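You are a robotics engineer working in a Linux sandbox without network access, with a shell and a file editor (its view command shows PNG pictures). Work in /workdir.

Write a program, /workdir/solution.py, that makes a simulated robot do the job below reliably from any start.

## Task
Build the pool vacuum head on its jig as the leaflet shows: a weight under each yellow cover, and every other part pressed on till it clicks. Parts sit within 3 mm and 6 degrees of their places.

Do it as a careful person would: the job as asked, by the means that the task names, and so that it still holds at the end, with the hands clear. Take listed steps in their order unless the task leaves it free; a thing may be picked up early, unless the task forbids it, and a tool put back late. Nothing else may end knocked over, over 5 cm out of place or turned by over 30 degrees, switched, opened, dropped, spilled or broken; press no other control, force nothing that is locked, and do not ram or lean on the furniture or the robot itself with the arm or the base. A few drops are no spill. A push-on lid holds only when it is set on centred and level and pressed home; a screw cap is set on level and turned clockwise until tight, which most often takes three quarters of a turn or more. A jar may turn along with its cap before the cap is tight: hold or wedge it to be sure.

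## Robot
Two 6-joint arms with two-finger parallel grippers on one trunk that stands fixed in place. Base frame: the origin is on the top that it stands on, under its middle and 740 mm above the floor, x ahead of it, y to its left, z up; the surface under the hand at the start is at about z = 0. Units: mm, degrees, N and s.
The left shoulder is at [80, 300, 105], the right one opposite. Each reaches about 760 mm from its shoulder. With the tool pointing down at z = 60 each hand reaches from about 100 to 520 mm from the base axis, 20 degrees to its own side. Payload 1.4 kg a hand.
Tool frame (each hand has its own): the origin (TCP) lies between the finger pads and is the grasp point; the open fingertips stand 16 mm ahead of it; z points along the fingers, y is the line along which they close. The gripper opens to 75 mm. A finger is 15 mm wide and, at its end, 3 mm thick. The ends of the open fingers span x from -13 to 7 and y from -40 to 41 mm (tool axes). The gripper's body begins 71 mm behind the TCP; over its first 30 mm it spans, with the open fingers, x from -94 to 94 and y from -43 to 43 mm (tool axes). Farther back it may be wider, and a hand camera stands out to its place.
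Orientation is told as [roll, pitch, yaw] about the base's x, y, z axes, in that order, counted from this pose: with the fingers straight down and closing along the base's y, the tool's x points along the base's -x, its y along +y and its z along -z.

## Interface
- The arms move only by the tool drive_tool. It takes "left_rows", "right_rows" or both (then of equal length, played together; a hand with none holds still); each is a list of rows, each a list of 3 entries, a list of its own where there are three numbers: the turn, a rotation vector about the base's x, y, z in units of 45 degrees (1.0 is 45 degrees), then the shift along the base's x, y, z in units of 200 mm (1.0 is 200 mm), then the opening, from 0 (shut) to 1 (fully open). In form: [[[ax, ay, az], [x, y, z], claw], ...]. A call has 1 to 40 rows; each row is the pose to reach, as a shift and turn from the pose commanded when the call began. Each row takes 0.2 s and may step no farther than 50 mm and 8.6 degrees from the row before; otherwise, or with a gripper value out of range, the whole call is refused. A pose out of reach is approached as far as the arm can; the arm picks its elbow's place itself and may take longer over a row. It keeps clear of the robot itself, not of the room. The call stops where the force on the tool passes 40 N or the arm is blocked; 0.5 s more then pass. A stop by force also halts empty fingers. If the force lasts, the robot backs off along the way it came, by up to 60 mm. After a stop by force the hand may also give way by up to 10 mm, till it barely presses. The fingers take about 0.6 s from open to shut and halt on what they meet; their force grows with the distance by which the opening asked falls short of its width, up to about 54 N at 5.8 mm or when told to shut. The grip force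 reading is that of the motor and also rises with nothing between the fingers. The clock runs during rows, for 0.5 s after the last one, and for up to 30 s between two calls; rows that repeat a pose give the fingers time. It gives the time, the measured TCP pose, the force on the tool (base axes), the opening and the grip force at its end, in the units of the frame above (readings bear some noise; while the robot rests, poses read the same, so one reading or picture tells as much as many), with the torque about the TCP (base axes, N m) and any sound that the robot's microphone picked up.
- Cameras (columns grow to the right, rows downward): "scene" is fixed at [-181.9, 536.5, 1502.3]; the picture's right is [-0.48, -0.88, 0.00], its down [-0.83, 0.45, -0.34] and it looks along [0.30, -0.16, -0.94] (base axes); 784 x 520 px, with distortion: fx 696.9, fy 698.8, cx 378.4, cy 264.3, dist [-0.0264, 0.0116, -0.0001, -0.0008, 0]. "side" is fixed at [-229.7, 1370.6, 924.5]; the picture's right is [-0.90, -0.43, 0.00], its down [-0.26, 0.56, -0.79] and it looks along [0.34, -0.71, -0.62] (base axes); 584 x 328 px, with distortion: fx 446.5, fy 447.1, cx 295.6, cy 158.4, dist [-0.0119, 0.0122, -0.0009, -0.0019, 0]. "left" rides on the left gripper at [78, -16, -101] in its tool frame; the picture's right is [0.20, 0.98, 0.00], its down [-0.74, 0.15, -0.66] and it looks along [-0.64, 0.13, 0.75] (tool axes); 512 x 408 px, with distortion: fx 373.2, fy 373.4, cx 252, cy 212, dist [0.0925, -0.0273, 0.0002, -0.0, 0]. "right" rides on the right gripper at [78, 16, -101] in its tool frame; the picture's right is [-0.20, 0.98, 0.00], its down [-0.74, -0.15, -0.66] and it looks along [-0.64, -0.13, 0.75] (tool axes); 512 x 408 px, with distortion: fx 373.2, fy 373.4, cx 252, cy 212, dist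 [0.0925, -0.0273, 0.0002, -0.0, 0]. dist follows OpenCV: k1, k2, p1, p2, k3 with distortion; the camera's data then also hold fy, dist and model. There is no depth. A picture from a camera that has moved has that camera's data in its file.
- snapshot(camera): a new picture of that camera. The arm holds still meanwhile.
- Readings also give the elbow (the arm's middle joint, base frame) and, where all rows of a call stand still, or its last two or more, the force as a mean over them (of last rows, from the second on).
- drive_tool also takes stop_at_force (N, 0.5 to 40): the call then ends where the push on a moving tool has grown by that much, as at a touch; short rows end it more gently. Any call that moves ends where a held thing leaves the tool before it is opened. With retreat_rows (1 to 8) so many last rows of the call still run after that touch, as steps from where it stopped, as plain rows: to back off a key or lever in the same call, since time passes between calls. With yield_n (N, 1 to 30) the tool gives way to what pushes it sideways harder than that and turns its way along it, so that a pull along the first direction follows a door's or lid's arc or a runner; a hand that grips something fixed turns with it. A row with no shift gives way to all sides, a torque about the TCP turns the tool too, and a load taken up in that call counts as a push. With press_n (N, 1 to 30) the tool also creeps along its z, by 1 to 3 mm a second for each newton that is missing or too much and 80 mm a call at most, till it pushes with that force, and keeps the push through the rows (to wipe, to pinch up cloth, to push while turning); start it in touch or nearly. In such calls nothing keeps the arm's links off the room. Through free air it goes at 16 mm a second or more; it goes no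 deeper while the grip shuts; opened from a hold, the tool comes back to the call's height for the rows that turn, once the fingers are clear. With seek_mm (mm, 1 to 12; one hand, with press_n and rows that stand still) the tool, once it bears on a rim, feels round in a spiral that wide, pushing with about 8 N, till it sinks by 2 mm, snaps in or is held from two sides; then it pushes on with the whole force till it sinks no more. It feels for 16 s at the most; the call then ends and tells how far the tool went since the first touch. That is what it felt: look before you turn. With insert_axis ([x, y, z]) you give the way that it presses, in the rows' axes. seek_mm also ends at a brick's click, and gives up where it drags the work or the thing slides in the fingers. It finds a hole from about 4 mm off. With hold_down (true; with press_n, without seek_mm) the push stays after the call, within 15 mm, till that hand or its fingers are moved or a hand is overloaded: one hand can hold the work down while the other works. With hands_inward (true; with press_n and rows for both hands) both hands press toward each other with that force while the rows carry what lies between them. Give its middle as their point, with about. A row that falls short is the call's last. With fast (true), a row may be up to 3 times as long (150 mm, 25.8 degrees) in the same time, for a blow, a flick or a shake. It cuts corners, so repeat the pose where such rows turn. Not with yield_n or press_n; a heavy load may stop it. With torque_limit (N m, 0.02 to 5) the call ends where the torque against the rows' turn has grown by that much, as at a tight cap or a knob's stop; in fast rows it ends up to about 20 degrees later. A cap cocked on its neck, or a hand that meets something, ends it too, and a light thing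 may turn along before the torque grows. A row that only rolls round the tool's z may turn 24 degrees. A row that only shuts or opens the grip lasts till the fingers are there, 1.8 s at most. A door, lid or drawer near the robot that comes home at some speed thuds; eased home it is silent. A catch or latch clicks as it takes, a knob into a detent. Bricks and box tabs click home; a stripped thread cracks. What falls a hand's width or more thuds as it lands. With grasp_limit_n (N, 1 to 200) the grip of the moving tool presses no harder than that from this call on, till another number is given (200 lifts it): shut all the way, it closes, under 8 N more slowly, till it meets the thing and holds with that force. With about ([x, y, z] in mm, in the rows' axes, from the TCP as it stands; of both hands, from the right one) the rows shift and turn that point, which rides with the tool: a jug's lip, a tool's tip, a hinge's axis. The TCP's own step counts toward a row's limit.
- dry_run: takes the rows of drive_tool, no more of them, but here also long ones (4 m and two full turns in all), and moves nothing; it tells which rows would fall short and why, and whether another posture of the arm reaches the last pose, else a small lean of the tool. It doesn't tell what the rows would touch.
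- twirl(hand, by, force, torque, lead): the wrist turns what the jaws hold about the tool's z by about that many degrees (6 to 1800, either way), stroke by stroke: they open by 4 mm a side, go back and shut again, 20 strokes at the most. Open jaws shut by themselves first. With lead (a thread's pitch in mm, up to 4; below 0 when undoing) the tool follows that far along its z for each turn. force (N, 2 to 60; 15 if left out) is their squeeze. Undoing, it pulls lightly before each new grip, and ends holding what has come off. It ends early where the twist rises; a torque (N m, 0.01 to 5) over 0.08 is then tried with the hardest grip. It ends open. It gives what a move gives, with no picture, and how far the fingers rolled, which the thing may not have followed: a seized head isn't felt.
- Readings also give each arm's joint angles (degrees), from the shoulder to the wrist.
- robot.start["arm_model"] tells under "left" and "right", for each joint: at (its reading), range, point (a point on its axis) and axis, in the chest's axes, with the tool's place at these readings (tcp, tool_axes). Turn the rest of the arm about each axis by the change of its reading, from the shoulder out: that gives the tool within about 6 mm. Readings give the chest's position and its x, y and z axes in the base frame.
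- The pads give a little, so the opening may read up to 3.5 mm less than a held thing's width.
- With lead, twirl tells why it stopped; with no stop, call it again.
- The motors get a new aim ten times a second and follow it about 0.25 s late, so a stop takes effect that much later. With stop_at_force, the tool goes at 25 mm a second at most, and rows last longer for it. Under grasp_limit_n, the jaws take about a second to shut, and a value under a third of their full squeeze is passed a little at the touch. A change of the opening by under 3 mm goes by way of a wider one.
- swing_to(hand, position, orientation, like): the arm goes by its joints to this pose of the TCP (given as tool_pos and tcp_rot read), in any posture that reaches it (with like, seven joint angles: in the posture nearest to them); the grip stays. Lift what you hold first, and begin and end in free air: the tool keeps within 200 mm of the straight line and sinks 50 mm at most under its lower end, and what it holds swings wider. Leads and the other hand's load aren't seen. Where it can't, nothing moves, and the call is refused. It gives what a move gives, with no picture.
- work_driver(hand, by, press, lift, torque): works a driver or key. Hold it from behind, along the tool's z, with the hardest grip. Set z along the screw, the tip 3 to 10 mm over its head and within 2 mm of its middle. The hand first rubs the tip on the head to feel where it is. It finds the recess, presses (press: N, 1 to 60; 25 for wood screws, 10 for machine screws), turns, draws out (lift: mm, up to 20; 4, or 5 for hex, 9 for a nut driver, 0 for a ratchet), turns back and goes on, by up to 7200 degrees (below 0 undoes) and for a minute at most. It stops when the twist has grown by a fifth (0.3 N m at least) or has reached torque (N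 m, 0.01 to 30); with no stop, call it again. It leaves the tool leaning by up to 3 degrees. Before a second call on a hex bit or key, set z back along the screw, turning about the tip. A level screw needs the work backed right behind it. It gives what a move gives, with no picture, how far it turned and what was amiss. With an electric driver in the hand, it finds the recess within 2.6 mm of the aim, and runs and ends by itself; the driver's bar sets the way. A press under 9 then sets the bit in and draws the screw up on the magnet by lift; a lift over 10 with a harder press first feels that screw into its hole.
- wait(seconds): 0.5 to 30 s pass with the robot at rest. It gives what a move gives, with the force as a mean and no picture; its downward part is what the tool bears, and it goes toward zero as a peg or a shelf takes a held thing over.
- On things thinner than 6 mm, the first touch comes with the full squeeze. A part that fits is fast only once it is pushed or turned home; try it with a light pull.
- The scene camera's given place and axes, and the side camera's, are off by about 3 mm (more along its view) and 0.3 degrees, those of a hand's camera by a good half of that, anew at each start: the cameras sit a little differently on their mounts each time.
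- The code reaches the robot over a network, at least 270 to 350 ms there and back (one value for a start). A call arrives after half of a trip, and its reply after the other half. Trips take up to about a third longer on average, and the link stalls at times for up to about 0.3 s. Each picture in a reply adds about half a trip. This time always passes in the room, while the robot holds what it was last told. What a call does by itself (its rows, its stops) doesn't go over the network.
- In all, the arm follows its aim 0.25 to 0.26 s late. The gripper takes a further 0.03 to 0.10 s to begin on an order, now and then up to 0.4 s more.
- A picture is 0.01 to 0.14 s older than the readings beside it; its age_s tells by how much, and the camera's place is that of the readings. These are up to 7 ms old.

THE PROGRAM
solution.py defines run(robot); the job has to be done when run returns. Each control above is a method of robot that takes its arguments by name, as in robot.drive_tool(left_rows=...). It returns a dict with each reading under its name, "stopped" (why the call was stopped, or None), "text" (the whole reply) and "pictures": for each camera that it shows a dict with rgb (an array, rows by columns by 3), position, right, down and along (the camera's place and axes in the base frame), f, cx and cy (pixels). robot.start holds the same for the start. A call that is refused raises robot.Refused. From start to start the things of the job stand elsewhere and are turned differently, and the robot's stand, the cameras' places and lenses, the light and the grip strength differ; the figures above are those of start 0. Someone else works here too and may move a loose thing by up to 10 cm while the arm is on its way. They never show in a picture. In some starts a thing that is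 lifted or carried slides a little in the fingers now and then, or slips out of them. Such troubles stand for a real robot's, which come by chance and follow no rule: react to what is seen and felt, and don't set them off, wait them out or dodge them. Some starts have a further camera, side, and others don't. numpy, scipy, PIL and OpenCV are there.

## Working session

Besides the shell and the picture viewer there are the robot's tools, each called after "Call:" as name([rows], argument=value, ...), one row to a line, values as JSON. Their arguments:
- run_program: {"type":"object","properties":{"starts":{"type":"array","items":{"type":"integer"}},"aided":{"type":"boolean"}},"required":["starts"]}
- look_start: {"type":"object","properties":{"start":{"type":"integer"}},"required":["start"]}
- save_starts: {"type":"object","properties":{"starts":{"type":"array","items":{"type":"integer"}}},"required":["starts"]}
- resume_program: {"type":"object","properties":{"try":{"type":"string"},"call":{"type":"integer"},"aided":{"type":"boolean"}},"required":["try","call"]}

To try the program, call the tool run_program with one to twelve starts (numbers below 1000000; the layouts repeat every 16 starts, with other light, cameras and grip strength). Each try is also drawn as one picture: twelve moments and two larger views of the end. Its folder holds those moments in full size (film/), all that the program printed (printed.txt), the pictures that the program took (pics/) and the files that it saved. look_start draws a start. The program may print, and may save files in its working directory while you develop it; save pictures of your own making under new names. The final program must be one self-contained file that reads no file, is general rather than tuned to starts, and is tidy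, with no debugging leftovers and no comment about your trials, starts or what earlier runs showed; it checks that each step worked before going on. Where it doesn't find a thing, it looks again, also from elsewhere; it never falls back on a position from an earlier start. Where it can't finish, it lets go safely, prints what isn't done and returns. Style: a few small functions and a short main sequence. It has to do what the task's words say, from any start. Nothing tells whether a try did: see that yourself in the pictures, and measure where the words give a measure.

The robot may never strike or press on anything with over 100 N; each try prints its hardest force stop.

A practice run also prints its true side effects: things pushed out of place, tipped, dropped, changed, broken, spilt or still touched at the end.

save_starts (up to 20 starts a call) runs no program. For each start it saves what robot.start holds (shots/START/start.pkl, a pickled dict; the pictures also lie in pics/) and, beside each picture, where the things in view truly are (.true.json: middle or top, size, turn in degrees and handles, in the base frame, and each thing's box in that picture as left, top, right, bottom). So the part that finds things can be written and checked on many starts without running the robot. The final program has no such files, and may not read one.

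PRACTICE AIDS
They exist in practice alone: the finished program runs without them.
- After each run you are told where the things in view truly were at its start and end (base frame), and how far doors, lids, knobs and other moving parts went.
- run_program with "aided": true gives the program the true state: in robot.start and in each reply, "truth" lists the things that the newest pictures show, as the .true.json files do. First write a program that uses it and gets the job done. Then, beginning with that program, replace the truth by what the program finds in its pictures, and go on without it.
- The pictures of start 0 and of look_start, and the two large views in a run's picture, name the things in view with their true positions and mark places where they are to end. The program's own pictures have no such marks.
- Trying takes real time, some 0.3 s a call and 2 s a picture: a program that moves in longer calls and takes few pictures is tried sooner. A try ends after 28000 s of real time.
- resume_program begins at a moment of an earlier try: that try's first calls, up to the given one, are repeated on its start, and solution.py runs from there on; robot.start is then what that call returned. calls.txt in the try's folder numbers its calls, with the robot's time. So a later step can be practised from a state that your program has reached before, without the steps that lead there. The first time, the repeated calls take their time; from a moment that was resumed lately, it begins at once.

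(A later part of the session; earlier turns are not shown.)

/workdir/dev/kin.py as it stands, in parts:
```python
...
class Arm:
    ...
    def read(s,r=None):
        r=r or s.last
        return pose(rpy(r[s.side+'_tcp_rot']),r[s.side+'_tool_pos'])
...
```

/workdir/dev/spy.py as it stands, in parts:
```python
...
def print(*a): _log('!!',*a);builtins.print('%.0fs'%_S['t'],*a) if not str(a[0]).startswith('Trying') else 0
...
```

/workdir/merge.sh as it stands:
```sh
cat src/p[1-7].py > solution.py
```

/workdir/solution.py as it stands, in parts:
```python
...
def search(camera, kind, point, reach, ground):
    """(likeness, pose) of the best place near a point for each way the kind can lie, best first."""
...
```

```bash
cd /workdir; sh merge.sh; python - <<'E'
import ast,re
src=open('solution.py').read();t=ast.parse(src)
print(len(src.splitlines()),'lines; longest',max(map(len,src.splitlines())))
names=[n.id for n in ast.walk(t) if isinstance(n,ast.Name) and isinstance(n.ctx,ast.Load)]+[n.attr for n in ast.walk(t) if isinstance(n,ast.Attribute)]
defs=[n.name for n in ast.walk(t) if isinstance(n,(ast.FunctionDef,ast.ClassDef))]+[x.id for n in t.body if isinstance(n,ast.Assign) for tg in n.targets for x in ast.walk(tg) if isinstance(x,ast.Name)]+[(a.asname or a.name) for n in t.body if isinstance(n,(ast.Import,ast.ImportFrom)) for a in n.names]
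print('unused',[d for d in defs if d not in names and not d.startswith('__')])
print([l for l in src.splitlines() if re.search(r'open\(|truth|trial|layout|pickle|TODO|earlier run',l)])
print([l.strip() for l in src.splitlines() if 'print(' in l])
E
python -c "import solution; print('imports ok')"; cp -r src src_bak9; md5sum solution.py
```

```text
1648 lines; longest 128
unused ['run']
['            trial = cls(errors)', '            misses = twist(inv(trial.tool(joints)) @ cameras @ inv(trial.mount)) / [.5, .5, .5, .18, .18, .18]']
["print(f'Trying again: {why}.')", "print(f'Nothing is built: {why}.')", "print(f'Not fitted: {undone}.' if undone else 'The vacuum head is built.')"]
imports ok
18c5af432035c2b3133aed298697f603  solution.py
```

Call:
run_program(starts=[208,209,212,213,214,215,216,217,218,219,220,223])

```text
start 208: the program ran to its end; ended at 1321 s after 814 calls; force stops 0; side effects: none; picture: runs/040_start208/film.png
truly, at the start (base frame, mm): steel weight middle [122.0, -33.0, 7.0], turned 170.0 degrees; steel weight middle [115.0, 117.0, 7.0], turned 19.0 degrees; steel weight middle [427.0, 374.0, 7.0], turned 18.0 degrees; steel weight middle [306.0, 102.0, 7.0], turned -47.0 degrees; vacuum wheel middle [539.0, 642.0, 18.0], turned -67.0 degrees; vacuum wheel middle [241.0, 810.0, 18.0], turned -53.0 degrees; vacuum wheel middle [103.0, 664.0, 18.0], turned -173.0 degrees; vacuum wheel middle [265.0, 674.0, 27.0], turned -44.0 degrees; vacuum wheel middle [383.0, 773.0, 14.0], turned 55.0 degrees; vacuum wheel middle [282.0, 795.0, 14.0], turned -85.0 degrees; vacuum wheel middle [254.0, 577.0, 18.0], turned -129.0 degrees; vacuum wheel middle [169.0, 713.0, 18.0], turned -120.0 degrees; weight cover middle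 [423.0, 219.0, 9.0], turned 14.0 degrees; weight cover middle [369.0, -34.0, 9.0], turned 77.0 degrees; weight cover middle [407.0, 90.0, 9.0], turned 133.0 degrees; weight cover middle [510.0, -51.0, 9.0], turned -112.0 degrees
truly, at the end (base frame, mm): steel weight middle [264.0, 213.0, 32.0], turned -90.0 degrees; steel weight middle [265.0, 423.0, 32.0], turned 90.0 degrees; steel weight middle [264.0, 485.0, 32.0], turned 90.0 degrees; steel weight middle [265.0, 276.0, 32.0], turned -91.0 degrees; vacuum wheel middle [207.0, 495.0, 34.0], turned -90.0 degrees; vacuum wheel middle [207.0, 400.0, 34.0], turned -89.0 degrees; vacuum wheel middle [323.0, 399.0, 34.0], turned 90.0 degrees; vacuum wheel middle [206.0, 205.0, 34.0], turned -90.0 degrees; vacuum wheel middle [323.0, 299.0, 34.0], turned 90.0 degrees; vacuum wheel middle [322.0, 204.0, 34.0], turned 90.0 degrees; vacuum wheel middle [323.0, 494.0, 34.0], turned 90.0 degrees; vacuum wheel middle [207.0, 300.0, 34.0], turned 89.0 degrees; weight cover middle [264.0, 214.0, 34.0], turned 90.0 degrees; weight cover middle [265.0, 424.0, 34.0], turned 90.0 degrees; weight cover middle [265.0, 276.0, 34.0], turned 90.0 degrees; weight cover middle [265.0, 486.0, 34.0], turned -90.0 degrees
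The vacuum head is built.

start 209: the program ran to its end; ended at 2659 s after 872 calls; force stops 0; side effects: none; picture: runs/040_start209/film.png
truly, at the start (base frame, mm): steel weight middle [345.0, 104.0, 7.0], turned -78.0 degrees; steel weight middle [444.0, 87.0, 7.0], turned 134.0 degrees; steel weight middle [593.0, -37.0, 7.0], turned -98.0 degrees; steel weight middle [207.0, 47.0, 7.0], turned 53.0 degrees; vacuum wheel middle [625.0, 711.0, 18.0], turned 72.0 degrees; vacuum wheel middle [360.0, 683.0, 27.0], turned 105.0 degrees; vacuum wheel middle [490.0, 818.0, 18.0], turned -71.0 degrees; vacuum wheel middle [372.0, 584.0, 18.0], turned 158.0 degrees; vacuum wheel middle [213.0, 610.0, 18.0], turned -125.0 degrees; vacuum wheel middle [641.0, 647.0, 18.0], turned -1.0 degrees; vacuum wheel middle [391.0, 826.0, 18.0], turned 148.0 degrees; vacuum wheel middle [478.0, 477.0, 18.0], turned -104.0 degrees; weight cover middle [364.0, -46.0, 9.0], turned -28.0 degrees; weight cover middle [470.0, 190.0, 9.0], turned -93.0 degrees; weight cover middle [469.0, 317.0, 9.0], turned 167.0 degrees; weight cover middle [451.0, -43.0, 9.0], turned -91.0 degrees
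truly, at the end (base frame, mm): steel weight middle [314.0, 276.0, 32.0], turned -90.0 degrees; steel weight middle [314.0, 424.0, 32.0], turned -90.0 degrees; steel weight middle [315.0, 485.0, 32.0], turned -91.0 degrees; steel weight middle [314.0, 214.0, 32.0], turned 90.0 degrees; vacuum wheel middle [257.0, 400.0, 34.0], turned 90.0 degrees; vacuum wheel middle [373.0, 495.0, 34.0], turned 90.0 degrees; vacuum wheel middle [257.0, 300.0, 34.0], turned -90.0 degrees; vacuum wheel middle [373.0, 300.0, 34.0], turned 90.0 degrees; vacuum wheel middle [373.0, 205.0, 34.0], turned 90.0 degrees; vacuum wheel middle [664.0, 688.0, 14.0], turned -115.0 degrees; vacuum wheel middle [257.0, 205.0, 34.0], turned 90.0 degrees; vacuum wheel middle [373.0, 400.0, 34.0], turned -90.0 degrees; weight cover middle [315.0, 424.0, 34.0], turned -90.0 degrees; weight cover middle [315.0, 276.0, 34.0], turned -90.0 degrees; weight cover middle [315.0, 214.0, 34.0], turned 90.0 degrees; weight cover middle [315.0, 486.0, 34.0], turned -90.0 degrees
Trying again: stopped in row 4 (left hand): the held thing left the tool; the commanded pose is now the measured one.
Trying again: no way to take a wheel to its seat.
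Trying again: no way to take a wheel to its seat.
Trying again: no way to take a wheel to its seat.
Trying again: no way to take a wheel to its seat.
Trying again: no way to take a wheel to its seat.
Trying again: no way to take a wheel to its seat.
Trying again: no way to take a wheel to its seat.
Trying again: no way to take a wheel to its seat.
Trying again: no way to take a wheel to its seat.
Trying again: no way to take a wheel to its seat.
Trying again: no way to take a wheel to its seat.
Trying again: no way to take a wheel to its seat.
Trying again: no way to take a wheel to its seat.
Trying again: no way to take a wheel to its seat.
Trying again: no way to take a wheel to its seat.
Trying again: no way to take a wheel to its seat.
Trying again: no way to take a wheel to its seat.
Trying again: no way to take a wheel to its seat.
Trying again: no way to take a wheel to its seat.
Trying again: no way to take a wheel to its seat.
Trying again: no way to take a wheel to its seat.
Trying again: no way to take a wheel to its seat.
Trying again: no way to take a wheel to its seat.
Trying again: no way to take a wheel to its seat.
Trying again: no way to take a wheel to its seat.
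Trying again: no way to take a wheel to its seat.
Trying again: no way to take a wheel to its seat.
Trying again: no way to take a wheel to its seat.
Trying again: no way to take a wheel to its seat.
Trying again: no way to take a wheel to its seat.
Not fitted: 1 x wheel, 1 x hose cuff, 1 x handle.

start 212: the program ran to its end; ended at 1342 s after 810 calls; force stops 0; side effects: none; picture: runs/040_start212/film.png
truly, at the start (base frame, mm): steel weight middle [99.0, -56.0, 7.0], turned -39.0 degrees; steel weight middle [121.0, 158.0, 7.0], turned 0.0 degrees; steel weight middle [286.0, 47.0, 7.0], turned 62.0 degrees; steel weight middle [37.0, 138.0, 7.0], turned -126.0 degrees; vacuum wheel middle [369.0, 572.0, 18.0], turned 33.0 degrees; vacuum wheel middle [366.0, 810.0, 18.0], turned -16.0 degrees; vacuum wheel middle [504.0, 572.0, 18.0], turned -86.0 degrees; vacuum wheel middle [61.0, 523.0, 18.0], turned -89.0 degrees; vacuum wheel middle [502.0, 736.0, 18.0], turned -28.0 degrees; vacuum wheel middle [309.0, 617.0, 27.0], turned -91.0 degrees; vacuum wheel middle [257.0, 697.0, 27.0], turned -16.0 degrees; vacuum wheel middle [514.0, 657.0, 18.0], turned 95.0 degrees; weight cover middle [426.0, 316.0, 9.0], turned -60.0 degrees; weight cover middle [417.0, 145.0, 9.0], turned -107.0 degrees; weight cover middle [556.0, 30.0, 9.0], turned 42.0 degrees; weight cover middle [398.0, -115.0, 9.0], turned 27.0 degrees
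truly, at the end (base frame, mm): steel weight middle [264.0, 487.0, 32.0], turned -90.0 degrees; steel weight middle [264.0, 424.0, 32.0], turned 90.0 degrees; steel weight middle [265.0, 276.0, 32.0], turned -90.0 degrees; vacuum wheel middle [323.0, 495.0, 34.0], turned 90.0 degrees; vacuum wheel middle [207.0, 300.0, 34.0], turned -90.0 degrees; vacuum wheel middle [207.0, 205.0, 34.0], turned -89.0 degrees; vacuum wheel middle [323.0, 205.0, 34.0], turned -90.0 degrees; vacuum wheel middle [207.0, 495.0, 34.0], turned -90.0 degrees; vacuum wheel middle [323.0, 400.0, 34.0], turned -89.0 degrees; vacuum wheel middle [323.0, 300.0, 34.0], turned -90.0 degrees; vacuum wheel middle [207.0, 400.0, 34.0], turned 91.0 degrees; weight cover middle [265.0, 276.0, 34.0], turned -90.0 degrees; weight cover middle [265.0, 214.0, 34.0], turned -90.0 degrees; weight cover middle [265.0, 486.0, 34.0], turned 90.0 degrees; weight cover middle [265.0, 424.0, 34.0], turned 91.0 degrees; hose cuff middle [251.0, 350.0, 60.0], turned -66.0 degrees
Trying again: the weight cannot be taken as it lies.
Trying again: no free way.
The vacuum head is built.

start 213: the program ran to its end; ended at 1027 s after 280 calls; force stops 0; side effects: none; picture: runs/040_start213/film.png
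truly, at the start (base frame, mm): steel weight middle [166.0, 191.0, 7.0], turned 172.0 degrees; steel weight middle [119.0, 2.0, 7.0], turned 174.0 degrees; steel weight middle [614.0, 46.0, 7.0], turned -151.0 degrees; steel weight middle [490.0, 15.0, 7.0], turned -73.0 degrees; vacuum wheel middle [310.0, 569.0, 18.0], turned -165.0 degrees; vacuum wheel middle [486.0, 826.0, 18.0], turned -47.0 degrees; vacuum wheel middle [368.0, 802.0, 18.0], turned -58.0 degrees; vacuum wheel middle [111.0, 625.0, 18.0], turned -17.0 degrees; vacuum wheel middle [206.0, 605.0, 18.0], turned 63.0 degrees; vacuum wheel middle [205.0, 781.0, 18.0], turned -101.0 degrees; vacuum wheel middle [554.0, 627.0, 18.0], turned 104.0 degrees; vacuum wheel middle [394.0, 572.0, 18.0], turned -140.0 degrees; weight cover middle [478.0, 285.0, 9.0], turned -97.0 degrees; weight cover middle [368.0, 71.0, 9.0], turned -145.0 degrees; weight cover middle [267.0, 73.0, 9.0], turned -66.0 degrees; weight cover middle [533.0, -67.0, 9.0], turned -8.0 degrees
truly, at the end (base frame, mm): steel weight middle [315.0, 215.0, 32.0], turned -90.0 degrees; steel weight middle [314.0, 276.0, 32.0], turned -90.0 degrees; steel weight middle [667.0, 57.0, 7.0], turned -136.0 degrees; steel weight middle [316.0, 424.0, 32.0], turned -90.0 degrees; vacuum wheel middle [310.0, 569.0, 18.0], turned -165.0 degrees; vacuum wheel middle [486.0, 826.0, 18.0], turned -47.0 degrees; vacuum wheel middle [368.0, 802.0, 18.0], turned -58.0 degrees; vacuum wheel middle [111.0, 625.0, 18.0], turned -17.0 degrees; vacuum wheel middle [206.0, 605.0, 18.0], turned 63.0 degrees; vacuum wheel middle [205.0, 781.0, 18.0], turned -101.0 degrees; vacuum wheel middle [554.0, 627.0, 18.0], turned 104.0 degrees; vacuum wheel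 middle [394.0, 572.0, 18.0], turned -140.0 degrees; weight cover middle [478.0, 285.0, 9.0], turned -97.0 degrees; weight cover middle [368.0, 71.0, 9.0], turned -145.0 degrees; weight cover middle [267.0, 73.0, 9.0], turned -66.0 degrees; weight cover middle [533.0, -67.0, 9.0], turned -8.0 degrees
Trying again: the weight is not where it was seen.
Trying again: no way to take a weight to its seat.
Trying again: no way to take a weight to its seat.
Trying again: no way to take a weight to its seat.
Trying again: no way to take a weight to its seat.
Trying again: no way to take a weight to its seat.
Trying again: no way to take a weight to its seat.
Trying again: no way to take a weight to its seat.
Trying again: no way to take a weight to its seat.
Trying again: no way to take a weight to its seat.
Trying again: no way to take a weight to its seat.
Trying again: no way to take a weight to its seat.
Trying again: no way to take a weight to its seat.
Trying again: no way to take a weight to its seat.
Trying again: no way to take a weight to its seat.
Trying again: no way to take a weight to its seat.
Trying again: no way to take a weight to its seat.
Trying again: no way to take a weight to its seat.
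Trying again: no way to take a weight to its seat.
Trying again: no way to take a weight to its seat.
Trying again: no way to take a weight to its seat.
Trying again: no way to take a weight to its seat.
Trying again: no way to take a weight to its seat.
Trying again: no way to take a weight to its seat.
Trying again: no way to take a weight to its seat.
Trying again: no way to take a weight to its seat.
Trying again: no way to take a weight to its seat.
Trying again: no way to take a weight to its seat.
Trying again: no way to take a weight to its seat.
Trying again: no way to take a weight to its seat.
Not fitted: 1 x weight, 4 x cover, 8 x wheel, 1 x hose cuff, 1 x handle.

start 214: the program ran to its end; ended at 873 s after 532 calls; force stops 4, the hardest at 46 N; side effects: vh cover is still touched; picture: runs/040_start214/film.png
truly, at the start (base frame, mm): steel weight middle [150.0, 94.0, 7.0], turned 144.0 degrees; steel weight middle [276.0, 62.0, 7.0], turned -69.0 degrees; steel weight middle [557.0, -9.0, 7.0], turned 38.0 degrees; steel weight middle [401.0, 138.0, 7.0], turned -29.0 degrees; vacuum wheel middle [168.0, 569.0, 18.0], turned -34.0 degrees; vacuum wheel middle [602.0, 750.0, 18.0], turned 148.0 degrees; vacuum wheel middle [345.0, 776.0, 28.0], turned -40.0 degrees; vacuum wheel middle [123.0, 664.0, 18.0], turned -88.0 degrees; vacuum wheel middle [210.0, 663.0, 18.0], turned 87.0 degrees; vacuum wheel middle [414.0, 612.0, 18.0], turned -94.0 degrees; vacuum wheel middle [582.0, 664.0, 18.0], turned -48.0 degrees; vacuum wheel middle [227.0, 855.0, 18.0], turned -169.0 degrees; weight cover middle [466.0, 348.0, 9.0], turned -69.0 degrees; weight cover middle [461.0, 241.0, 9.0], turned 21.0 degrees; weight cover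 middle [480.0, 60.0, 9.0], turned 175.0 degrees; weight cover middle [566.0, 106.0, 9.0], turned 106.0 degrees
truly, at the end (base frame, mm): steel weight middle [313.0, 474.0, 33.0], turned -90.0 degrees; steel weight middle [314.0, 264.0, 32.0], turned -90.0 degrees; steel weight middle [314.0, 536.0, 32.0], turned 90.0 degrees; steel weight middle [314.0, 326.0, 32.0], turned -90.0 degrees; vacuum wheel middle [168.0, 569.0, 18.0], turned -34.0 degrees; vacuum wheel middle [602.0, 750.0, 18.0], turned 148.0 degrees; vacuum wheel middle [345.0, 776.0, 28.0], turned -40.0 degrees; vacuum wheel middle [123.0, 664.0, 18.0], turned -88.0 degrees; vacuum wheel middle [210.0, 663.0, 18.0], turned 87.0 degrees; vacuum wheel middle [414.0, 612.0, 18.0], turned -94.0 degrees; vacuum wheel middle [582.0, 664.0, 18.0], turned -48.0 degrees; vacuum wheel middle [227.0, 855.0, 18.0], turned -169.0 degrees; weight cover middle [314.0, 326.0, 34.0], turned -90.0 degrees; weight cover middle [314.0, 264.0, 34.0], turned 90.0 degrees; weight cover middle [309.0, 474.0, 36.0], turned 88.0 degrees; weight cover middle [310.0, 475.0, 54.0], turned -92.0 degrees
Trying again: the cover slipped out.
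Trying again: stopped in row 2 (left hand): the force on the tool passed its limit at 41 N (the readings are from after the stop); the commanded pose is now the measured one.
Trying again: stopped in row 1 (left hand): the force on the tool passed its limit at 42 N (the readings are from after the stop); the commanded pose is now the measured one.
Trying again: stopped in row 1 (left hand): the force on the tool passed its limit at 46 N (the readings are from after the stop); the commanded pose is now the measured one.
Trying again: stopped in row 1 (left hand): the force on the tool passed its limit at 46 N (the readings are from after the stop); the commanded pose is now the measured one.
Trying again: the cover is still in the hand.
Trying again: the cover is still in the hand.
Trying again: the cover is still in the hand.
Trying again: the cover is still in the hand.
Trying again: the cover is still in the hand.
Trying again: the cover is still in the hand.
Trying again: the cover is still in the hand.
Trying again: the cover is still in the hand.
Trying again: the cover is still in the hand.
Trying again: the cover is still in the hand.
Trying again: the cover is still in the hand.
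Trying again: the cover is still in the hand.
Trying again: the cover is still in the hand.
Trying again: the cover is still in the hand.
Trying again: the cover is still in the hand.
Trying again: the cover is still in the hand.
Trying again: the cover is still in the hand.
Trying again: the cover is still in the hand.
Trying again: the cover is still in the hand.
Trying again: the cover is still in the hand.
Trying again: the cover is still in the hand.
Trying again: the cover is still in the hand.
Trying again: the cover is still in the hand.
Trying again: the cover is still in the hand.
Not fitted: 2 x cover, 8 x wheel, 1 x hose cuff, 1 x handle.

start 215: the program ran to its end; ended at 1495 s after 970 calls; force stops 0; side effects: none; picture: runs/040_start215/film.png
truly, at the start (base frame, mm): steel weight middle [232.0, 14.0, 7.0], turned -14.0 degrees; steel weight middle [356.0, -106.0, 7.0], turned -150.0 degrees; steel weight middle [342.0, 85.0, 7.0], turned -130.0 degrees; steel weight middle [447.0, 20.0, 7.0], turned -164.0 degrees; vacuum wheel middle [222.0, 782.0, 14.0], turned 40.0 degrees; vacuum wheel middle [421.0, 456.0, 18.0], turned 69.0 degrees; vacuum wheel middle [279.0, 829.0, 18.0], turned -124.0 degrees; vacuum wheel middle [99.0, 663.0, 18.0], turned 11.0 degrees; vacuum wheel middle [306.0, 581.0, 18.0], turned 3.0 degrees; vacuum wheel middle [82.0, 541.0, 18.0], turned -15.0 degrees; vacuum wheel middle [565.0, 621.0, 18.0], turned 85.0 degrees; vacuum wheel middle [153.0, 645.0, 18.0], turned -76.0 degrees; weight cover middle [420.0, 270.0, 9.0], turned -88.0 degrees; weight cover middle [420.0, 190.0, 9.0], turned -93.0 degrees; weight cover middle [467.0, -75.0, 9.0], turned 149.0 degrees; weight cover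 middle [79.0, 125.0, 9.0], turned 40.0 degrees
truly, at the end (base frame, mm): steel weight middle [264.0, 276.0, 32.0], turned 90.0 degrees; steel weight middle [265.0, 485.0, 32.0], turned 90.0 degrees; steel weight middle [265.0, 213.0, 32.0], turned -90.0 degrees; steel weight middle [265.0, 424.0, 32.0], turned -90.0 degrees; vacuum wheel middle [207.0, 300.0, 34.0], turned 90.0 degrees; vacuum wheel middle [207.0, 205.0, 34.0], turned 90.0 degrees; vacuum wheel middle [207.0, 495.0, 34.0], turned 90.0 degrees; vacuum wheel middle [323.0, 400.0, 34.0], turned -90.0 degrees; vacuum wheel middle [323.0, 300.0, 34.0], turned -90.0 degrees; vacuum wheel middle [323.0, 205.0, 34.0], turned -90.0 degrees; vacuum wheel middle [207.0, 400.0, 34.0], turned 90.0 degrees; vacuum wheel middle [323.0, 495.0, 34.0], turned -90.0 degrees; weight cover middle [265.0, 276.0, 34.0], turned -90.0 degrees; weight cover middle [265.0, 424.0, 34.0], turned -90.0 degrees; weight cover middle [265.0, 486.0, 34.0], turned -90.0 degrees; weight cover middle [265.0, 214.0, 34.0], turned 90.0 degrees
Trying again: the wheel does not go home.
Trying again: the wheel does not sit in its seat.
Trying again: the fingers missed the wheel.
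The vacuum head is built.

start 216: the program ran to its end; ended at 1139 s after 522 calls; force stops 0; side effects: none; picture: runs/040_start216/film.png
truly, at the start (base frame, mm): steel weight middle [378.0, -99.0, 7.0], turned 47.0 degrees; steel weight middle [129.0, -35.0, 7.0], turned -172.0 degrees; steel weight middle [188.0, 34.0, 7.0], turned 92.0 degrees; steel weight middle [470.0, -97.0, 7.0], turned 13.0 degrees; vacuum wheel middle [325.0, 800.0, 18.0], turned 140.0 degrees; vacuum wheel middle [585.0, 598.0, 18.0], turned 42.0 degrees; vacuum wheel middle [425.0, 805.0, 18.0], turned 119.0 degrees; vacuum wheel middle [214.0, 812.0, 18.0], turned -72.0 degrees; vacuum wheel middle [167.0, 730.0, 18.0], turned -142.0 degrees; vacuum wheel middle [252.0, 668.0, 27.0], turned 0.0 degrees; vacuum wheel middle [45.0, 614.0, 18.0], turned 66.0 degrees; vacuum wheel middle [522.0, 704.0, 18.0], turned -165.0 degrees; weight cover middle [422.0, 296.0, 9.0], turned 94.0 degrees; weight cover middle [410.0, 110.0, 9.0], turned -112.0 degrees; weight cover middle [446.0, 24.0, 9.0], turned 180.0 degrees; weight cover middle [288.0, -52.0, 9.0], turned -24.0 degrees
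truly, at the end (base frame, mm): steel weight middle [266.0, 214.0, 32.0], turned 90.0 degrees; steel weight middle [129.0, -35.0, 7.0], turned -172.0 degrees; steel weight middle [188.0, 34.0, 7.0], turned 92.0 degrees; steel weight middle [265.0, 277.0, 32.0], turned 90.0 degrees; vacuum wheel middle [325.0, 800.0, 18.0], turned 140.0 degrees; vacuum wheel middle [585.0, 598.0, 18.0], turned 42.0 degrees; vacuum wheel middle [425.0, 805.0, 18.0], turned 119.0 degrees; vacuum wheel middle [214.0, 812.0, 18.0], turned -72.0 degrees; vacuum wheel middle [167.0, 730.0, 18.0], turned -142.0 degrees; vacuum wheel middle [252.0, 668.0, 27.0], turned 0.0 degrees; vacuum wheel middle [45.0, 614.0, 18.0], turned 66.0 degrees; vacuum wheel middle [522.0, 704.0, 18.0], turned -165.0 degrees; weight cover middle [422.0, 296.0, 9.0], turned 94.0 degrees; weight cover middle [410.0, 110.0, 9.0], turned -112.0 degrees; weight cover middle [446.0, 24.0, 9.0], turned 180.0 degrees; weight cover middle [288.0, -52.0, 9.0], turned -24.0 degrees
Trying again: the weight is not where it was seen.
Trying again: the weight is not where it was seen.
Trying again: the weight is not where it was seen.
Trying again: the weight is not where it was seen.
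Trying again: the weight is not where it was seen.
Trying again: no way to take a weight to its seat.
Trying again: the weight is not where it was seen.
Trying again: the weight is not where it was seen.
Trying again: no way to take a weight to its seat.
Trying again: no way to take a weight to its seat.
Trying again: no way to take a weight to its seat.
Trying again: no way to take a weight to its seat.
Trying again: no way to take a weight to its seat.
Trying again: no way to take a weight to its seat.
Trying again: no way to take a weight to its seat.
Trying again: no way to take a weight to its seat.
Trying again: no way to take a weight to its seat.
Trying again: no way to take a weight to its seat.
Trying again: no way to take a weight to its seat.
Trying again: no way to take a weight to its seat.
Trying again: the weight is not where it was seen.
Trying again: the weight cannot be taken as it lies.
Trying again: the weight cannot be taken as it lies.
Trying again: the weight cannot be taken as it lies.
Trying again: the weight cannot be taken as it lies.
Trying again: the weight cannot be taken as it lies.
Trying again: the weight cannot be taken as it lies.
Trying again: the weight cannot be taken as it lies.
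Trying again: the weight cannot be taken as it lies.
Trying again: the weight cannot be taken as it lies.
Not fitted: 2 x weight, 4 x cover, 8 x wheel, 1 x hose cuff, 1 x handle.

start 217: the program ran to its end; ended at 1597 s after 951 calls; force stops 0; side effects: none; picture: runs/040_start217/film.png
truly, at the start (base frame, mm): steel weight middle [360.0, 2.0, 7.0], turned -20.0 degrees; steel weight middle [124.0, 92.0, 7.0], turned -29.0 degrees; steel weight middle [356.0, 103.0, 7.0], turned 164.0 degrees; steel weight middle [187.0, 1.0, 7.0], turned 143.0 degrees; vacuum wheel middle [178.0, 687.0, 18.0], turned 51.0 degrees; vacuum wheel middle [509.0, 777.0, 18.0], turned 108.0 degrees; vacuum wheel middle [343.0, 666.0, 27.0], turned -40.0 degrees; vacuum wheel middle [182.0, 612.0, 18.0], turned -70.0 degrees; vacuum wheel middle [288.0, 841.0, 18.0], turned 37.0 degrees; vacuum wheel middle [502.0, 630.0, 18.0], turned 12.0 degrees; vacuum wheel middle [273.0, 766.0, 18.0], turned -123.0 degrees; vacuum wheel middle [322.0, 587.0, 14.0], turned -63.0 degrees; weight cover middle [426.0, 241.0, 9.0], turned 31.0 degrees; weight cover middle [224.0, 85.0, 9.0], turned 89.0 degrees; weight cover middle [431.0, 124.0, 9.0], turned -87.0 degrees; weight cover middle [581.0, 31.0, 9.0], turned -158.0 degrees
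truly, at the end (base frame, mm): steel weight middle [265.0, 425.0, 32.0], turned 90.0 degrees; steel weight middle [266.0, 487.0, 32.0], turned 90.0 degrees; steel weight middle [265.0, 277.0, 32.0], turned -90.0 degrees; steel weight middle [265.0, 214.0, 32.0], turned -90.0 degrees; vacuum wheel middle [324.0, 495.0, 34.0], turned -90.0 degrees; vacuum wheel middle [207.0, 206.0, 34.0], turned 90.0 degrees; vacuum wheel middle [323.0, 400.0, 34.0], turned -90.0 degrees; vacuum wheel middle [323.0, 300.0, 34.0], turned -90.0 degrees; vacuum wheel middle [207.0, 401.0, 34.0], turned -90.0 degrees; vacuum wheel middle [208.0, 496.0, 34.0], turned -90.0 degrees; vacuum wheel middle [207.0, 301.0, 34.0], turned -90.0 degrees; vacuum wheel middle [323.0, 205.0, 34.0], turned -90.0 degrees; weight cover middle [265.0, 276.0, 34.0], turned 90.0 degrees; weight cover middle [265.0, 214.0, 34.0], turned 90.0 degrees; weight cover middle [265.0, 424.0, 34.0], turned -90.0 degrees; weight cover middle [266.0, 486.0, 34.0], turned -90.0 degrees
Trying again: the wheel cannot be taken as it lies.
Trying again: the handle does not go home.
The vacuum head is built.

start 218: the program ran to its end; ended at 1481 s after 878 calls; force stops 0; side effects: none; picture: runs/040_start218/film.png
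truly, at the start (base frame, mm): steel weight middle [253.0, -56.0, 7.0], turned 8.0 degrees; steel weight middle [57.0, 112.0, 7.0], turned 43.0 degrees; steel weight middle [439.0, 359.0, 7.0], turned -172.0 degrees; steel weight middle [134.0, 101.0, 7.0], turned -139.0 degrees; vacuum wheel middle [524.0, 578.0, 18.0], turned 153.0 degrees; vacuum wheel middle [305.0, 571.0, 18.0], turned -169.0 degrees; vacuum wheel middle [179.0, 721.0, 14.0], turned 129.0 degrees; vacuum wheel middle [530.0, 681.0, 18.0], turned -167.0 degrees; vacuum wheel middle [172.0, 625.0, 18.0], turned 113.0 degrees; vacuum wheel middle [124.0, 742.0, 18.0], turned -105.0 degrees; vacuum wheel middle [346.0, 665.0, 27.0], turned 119.0 degrees; vacuum wheel middle [381.0, 837.0, 18.0], turned 163.0 degrees; weight cover middle [427.0, 115.0, 9.0], turned -135.0 degrees; weight cover middle [258.0, 65.0, 9.0], turned -179.0 degrees; weight cover middle [568.0, 27.0, 9.0], turned -40.0 degrees; weight cover middle [395.0, -26.0, 9.0], turned 15.0 degrees
truly, at the end (base frame, mm): steel weight middle [265.0, 424.0, 32.0], turned 90.0 degrees; steel weight middle [265.0, 276.0, 32.0], turned 90.0 degrees; steel weight middle [265.0, 485.0, 32.0], turned 90.0 degrees; steel weight middle [266.0, 214.0, 32.0], turned -90.0 degrees; vacuum wheel middle [207.0, 400.0, 34.0], turned 90.0 degrees; vacuum wheel middle [323.0, 300.0, 34.0], turned 89.0 degrees; vacuum wheel middle [323.0, 495.0, 34.0], turned 90.0 degrees; vacuum wheel middle [207.0, 495.0, 34.0], turned 90.0 degrees; vacuum wheel middle [323.0, 205.0, 34.0], turned 90.0 degrees; vacuum wheel middle [207.0, 205.0, 34.0], turned -90.0 degrees; vacuum wheel middle [323.0, 400.0, 34.0], turned 90.0 degrees; vacuum wheel middle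 [207.0, 300.0, 34.0], turned 91.0 degrees; weight cover middle [265.0, 214.0, 34.0], turned -90.0 degrees; weight cover middle [265.0, 276.0, 34.0], turned -90.0 degrees; weight cover middle [265.0, 486.0, 34.0], turned 90.0 degrees; weight cover middle [265.0, 424.0, 34.0], turned 90.0 degrees
Trying again: the weight does not sit in its seat.
Trying again: the wheel is not where it was seen.
The vacuum head is built.

start 219: the program ran to its end; ended at 1381 s after 822 calls; force stops 0; side effects: none; picture: runs/040_start219/film.png
truly, at the start (base frame, mm): steel weight middle [198.0, -49.0, 7.0], turned 100.0 degrees; steel weight middle [284.0, -19.0, 7.0], turned 83.0 degrees; steel weight middle [584.0, 44.0, 7.0], turned 105.0 degrees; steel weight middle [117.0, 188.0, 7.0], turned 147.0 degrees; vacuum wheel middle [124.0, 742.0, 18.0], turned 144.0 degrees; vacuum wheel middle [260.0, 841.0, 18.0], turned -130.0 degrees; vacuum wheel middle [185.0, 578.0, 14.0], turned 0.0 degrees; vacuum wheel middle [38.0, 511.0, 18.0], turned -163.0 degrees; vacuum wheel middle [236.0, 693.0, 27.0], turned 42.0 degrees; vacuum wheel middle [348.0, 572.0, 18.0], turned -154.0 degrees; vacuum wheel middle [589.0, 606.0, 18.0], turned 78.0 degrees; vacuum wheel middle [396.0, 785.0, 18.0], turned -88.0 degrees; weight cover middle [431.0, 290.0, 9.0], turned -16.0 degrees; weight cover middle [429.0, 208.0, 9.0], turned -94.0 degrees; weight cover middle [268.0, 91.0, 9.0], turned -70.0 degrees; weight cover middle [411.0, 50.0, 9.0], turned 88.0 degrees
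truly, at the end (base frame, mm): steel weight middle [265.0, 215.0, 32.0], turned 90.0 degrees; steel weight middle [264.0, 277.0, 32.0], turned 90.0 degrees; steel weight middle [264.0, 486.0, 32.0], turned 90.0 degrees; steel weight middle [265.0, 424.0, 32.0], turned -90.0 degrees; vacuum wheel middle [323.0, 401.0, 34.0], turned 90.0 degrees; vacuum wheel middle [207.0, 496.0, 34.0], turned 90.0 degrees; vacuum wheel middle [323.0, 301.0, 34.0], turned -90.0 degrees; vacuum wheel middle [323.0, 206.0, 34.0], turned 90.0 degrees; vacuum wheel middle [207.0, 206.0, 34.0], turned 90.0 degrees; vacuum wheel middle [323.0, 496.0, 34.0], turned 90.0 degrees; vacuum wheel middle [207.0, 301.0, 34.0], turned 90.0 degrees; vacuum wheel middle [207.0, 401.0, 34.0], turned -90.0 degrees; weight cover middle [265.0, 277.0, 34.0], turned 90.0 degrees; weight cover middle [265.0, 487.0, 34.0], turned -90.0 degrees; weight cover middle [265.0, 215.0, 34.0], turned -90.0 degrees; weight cover middle [265.0, 425.0, 34.0], turned 90.0 degrees
Trying again: the handle is not where it was seen.
The vacuum head is built.

start 220: the program ran to its end; ended at 1411 s after 873 calls; force stops 0; side effects: none; picture: runs/040_start220/film.png
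truly, at the start (base frame, mm): steel weight middle [133.0, 48.0, 7.0], turned -36.0 degrees; steel weight middle [277.0, 41.0, 7.0], turned 133.0 degrees; steel weight middle [404.0, 89.0, 7.0], turned -171.0 degrees; steel weight middle [273.0, 113.0, 7.0], turned 58.0 degrees; vacuum wheel middle [550.0, 719.0, 18.0], turned 36.0 degrees; vacuum wheel middle [145.0, 606.0, 18.0], turned -27.0 degrees; vacuum wheel middle [524.0, 649.0, 18.0], turned 79.0 degrees; vacuum wheel middle [439.0, 358.0, 18.0], turned -169.0 degrees; vacuum wheel middle [476.0, 823.0, 18.0], turned 134.0 degrees; vacuum wheel middle [228.0, 717.0, 27.0], turned -68.0 degrees; vacuum wheel middle [347.0, 575.0, 18.0], turned 142.0 degrees; vacuum wheel middle [274.0, 592.0, 18.0], turned 132.0 degrees; weight cover middle [487.0, -47.0, 9.0], turned -164.0 degrees; weight cover middle [423.0, 195.0, 9.0], turned -91.0 degrees; weight cover middle [246.0, -50.0, 9.0], turned 83.0 degrees; weight cover middle [408.0, -11.0, 9.0], turned -171.0 degrees
truly, at the end (base frame, mm): steel weight middle [265.0, 487.0, 32.0], turned 90.0 degrees; steel weight middle [265.0, 277.0, 32.0], turned -90.0 degrees; steel weight middle [265.0, 214.0, 32.0], turned -90.0 degrees; steel weight middle [264.0, 424.0, 32.0], turned 90.0 degrees; vacuum wheel middle [207.0, 495.0, 34.0], turned -90.0 degrees; vacuum wheel middle [323.0, 206.0, 34.0], turned -90.0 degrees; vacuum wheel middle [207.0, 300.0, 34.0], turned 90.0 degrees; vacuum wheel middle [323.0, 496.0, 34.0], turned -90.0 degrees; vacuum wheel middle [207.0, 400.0, 34.0], turned 90.0 degrees; vacuum wheel middle [207.0, 205.0, 34.0], turned -90.0 degrees; vacuum wheel middle [323.0, 401.0, 34.0], turned 90.0 degrees; vacuum wheel middle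 [323.0, 301.0, 34.0], turned 90.0 degrees; weight cover middle [265.0, 486.0, 34.0], turned -90.0 degrees; weight cover middle [265.0, 424.0, 34.0], turned -90.0 degrees; weight cover middle [265.0, 214.0, 34.0], turned 90.0 degrees; weight cover middle [265.0, 276.0, 34.0], turned -90.0 degrees
Trying again: the weight does not sit in its seat.
Trying again: the weight cannot be placed as it is held.
Trying again: the wheel is not where it was seen.
The vacuum head is built.

start 223: the program ran to its end; ended at 1293 s after 790 calls; force stops 0; side effects: none; picture: runs/040_start223/film.png
truly, at the start (base frame, mm): steel weight middle [321.0, -23.0, 7.0], turned -33.0 degrees; steel weight middle [380.0, -85.0, 7.0], turned 94.0 degrees; steel weight middle [361.0, 85.0, 7.0], turned -111.0 degrees; steel weight middle [129.0, 22.0, 7.0], turned 103.0 degrees; vacuum wheel middle [346.0, 789.0, 14.0], turned 134.0 degrees; vacuum wheel middle [354.0, 662.0, 27.0], turned 77.0 degrees; vacuum wheel middle [564.0, 613.0, 18.0], turned 121.0 degrees; vacuum wheel middle [145.0, 511.0, 18.0], turned -102.0 degrees; vacuum wheel middle [402.0, 565.0, 18.0], turned -90.0 degrees; vacuum wheel middle [250.0, 602.0, 18.0], turned -119.0 degrees; vacuum wheel middle [562.0, 757.0, 18.0], turned 53.0 degrees; vacuum wheel middle [222.0, 803.0, 18.0], turned -67.0 degrees; weight cover middle [473.0, 205.0, 9.0], turned -46.0 degrees; weight cover middle [244.0, 48.0, 9.0], turned -156.0 degrees; weight cover middle [470.0, 114.0, 9.0], turned -86.0 degrees; weight cover middle [589.0, 25.0, 9.0], turned 33.0 degrees
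truly, at the end (base frame, mm): steel weight middle [315.0, 276.0, 32.0], turned 90.0 degrees; steel weight middle [314.0, 424.0, 32.0], turned 90.0 degrees; steel weight middle [315.0, 215.0, 32.0], turned -90.0 degrees; steel weight middle [314.0, 487.0, 32.0], turned 90.0 degrees; vacuum wheel middle [373.0, 205.0, 34.0], turned 91.0 degrees; vacuum wheel middle [257.0, 300.0, 34.0], turned -90.0 degrees; vacuum wheel middle [257.0, 205.0, 34.0], turned 91.0 degrees; vacuum wheel middle [373.0, 300.0, 34.0], turned -89.0 degrees; vacuum wheel middle [372.0, 495.0, 34.0], turned -90.0 degrees; vacuum wheel middle [373.0, 400.0, 34.0], turned -89.0 degrees; vacuum wheel middle [256.0, 495.0, 34.0], turned 90.0 degrees; vacuum wheel middle [257.0, 400.0, 34.0], turned -89.0 degrees; weight cover middle [315.0, 424.0, 34.0], turned -90.0 degrees; weight cover middle [315.0, 214.0, 34.0], turned -90.0 degrees; weight cover middle [315.0, 276.0, 34.0], turned -90.0 degrees; weight cover middle [314.0, 486.0, 34.0], turned 90.0 degrees
The vacuum head is built.
```

```bash
cd /workdir; md5sum solution.py; ls runs/040_start216 ; ls runs/040_start216/pics | grep png | head -70 | tr '\n' ' '; head -5 runs/040_start216/printed.txt
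```

```text
18c5af432035c2b3133aed298697f603  solution.py
calls.txt
film
film.png
pics
printed.txt
solution.py
000_left.png 000_right.png 000_scene.png 000_side.png 004_scene.png 007_left.png 009_left.png 012_left.png 014_left.png 017_left.png 019_left.png 022_left.png 024_left.png 027_scene.png 029_left.png 034_left.png 039_left.png 047_left.png 050_left.png 067_left.png 070_scene.png 074_left.png 078_left.png 090_left.png 106_scene.png 110_left.png 114_left.png 122_left.png 125_left.png 140_left.png 142_scene.png 146_left.png 150_scene.png 153_left.png 155_left.png 159_scene.png 161_left.png 164_left.png 167_scene.png 170_left.png 175_scene.png 177_left.png 180_scene.png 183_scene.png 187_scene.png 189_left.png 191_left.png 195_left.png 199_scene.png 201_left.png 204_scene.png 207_scene.png 211_scene.png 214_scene.png 216_left.png 219_scene.png 222_scene.png 224_left.png 227_scene.png 230_scene.png 232_left.png 235_scene.png 238_scene.png 240_left.png 243_scene.png 246_scene.png 248_left.png 251_scene.png 254_scene.png 256_left.png Trying again: the weight is not where it was seen.
Trying again: the weight is not where it was seen.
Trying again: the weight is not where it was seen.
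Trying again: the weight is not where it was seen.
Trying again: the weight is not where it was seen.
```

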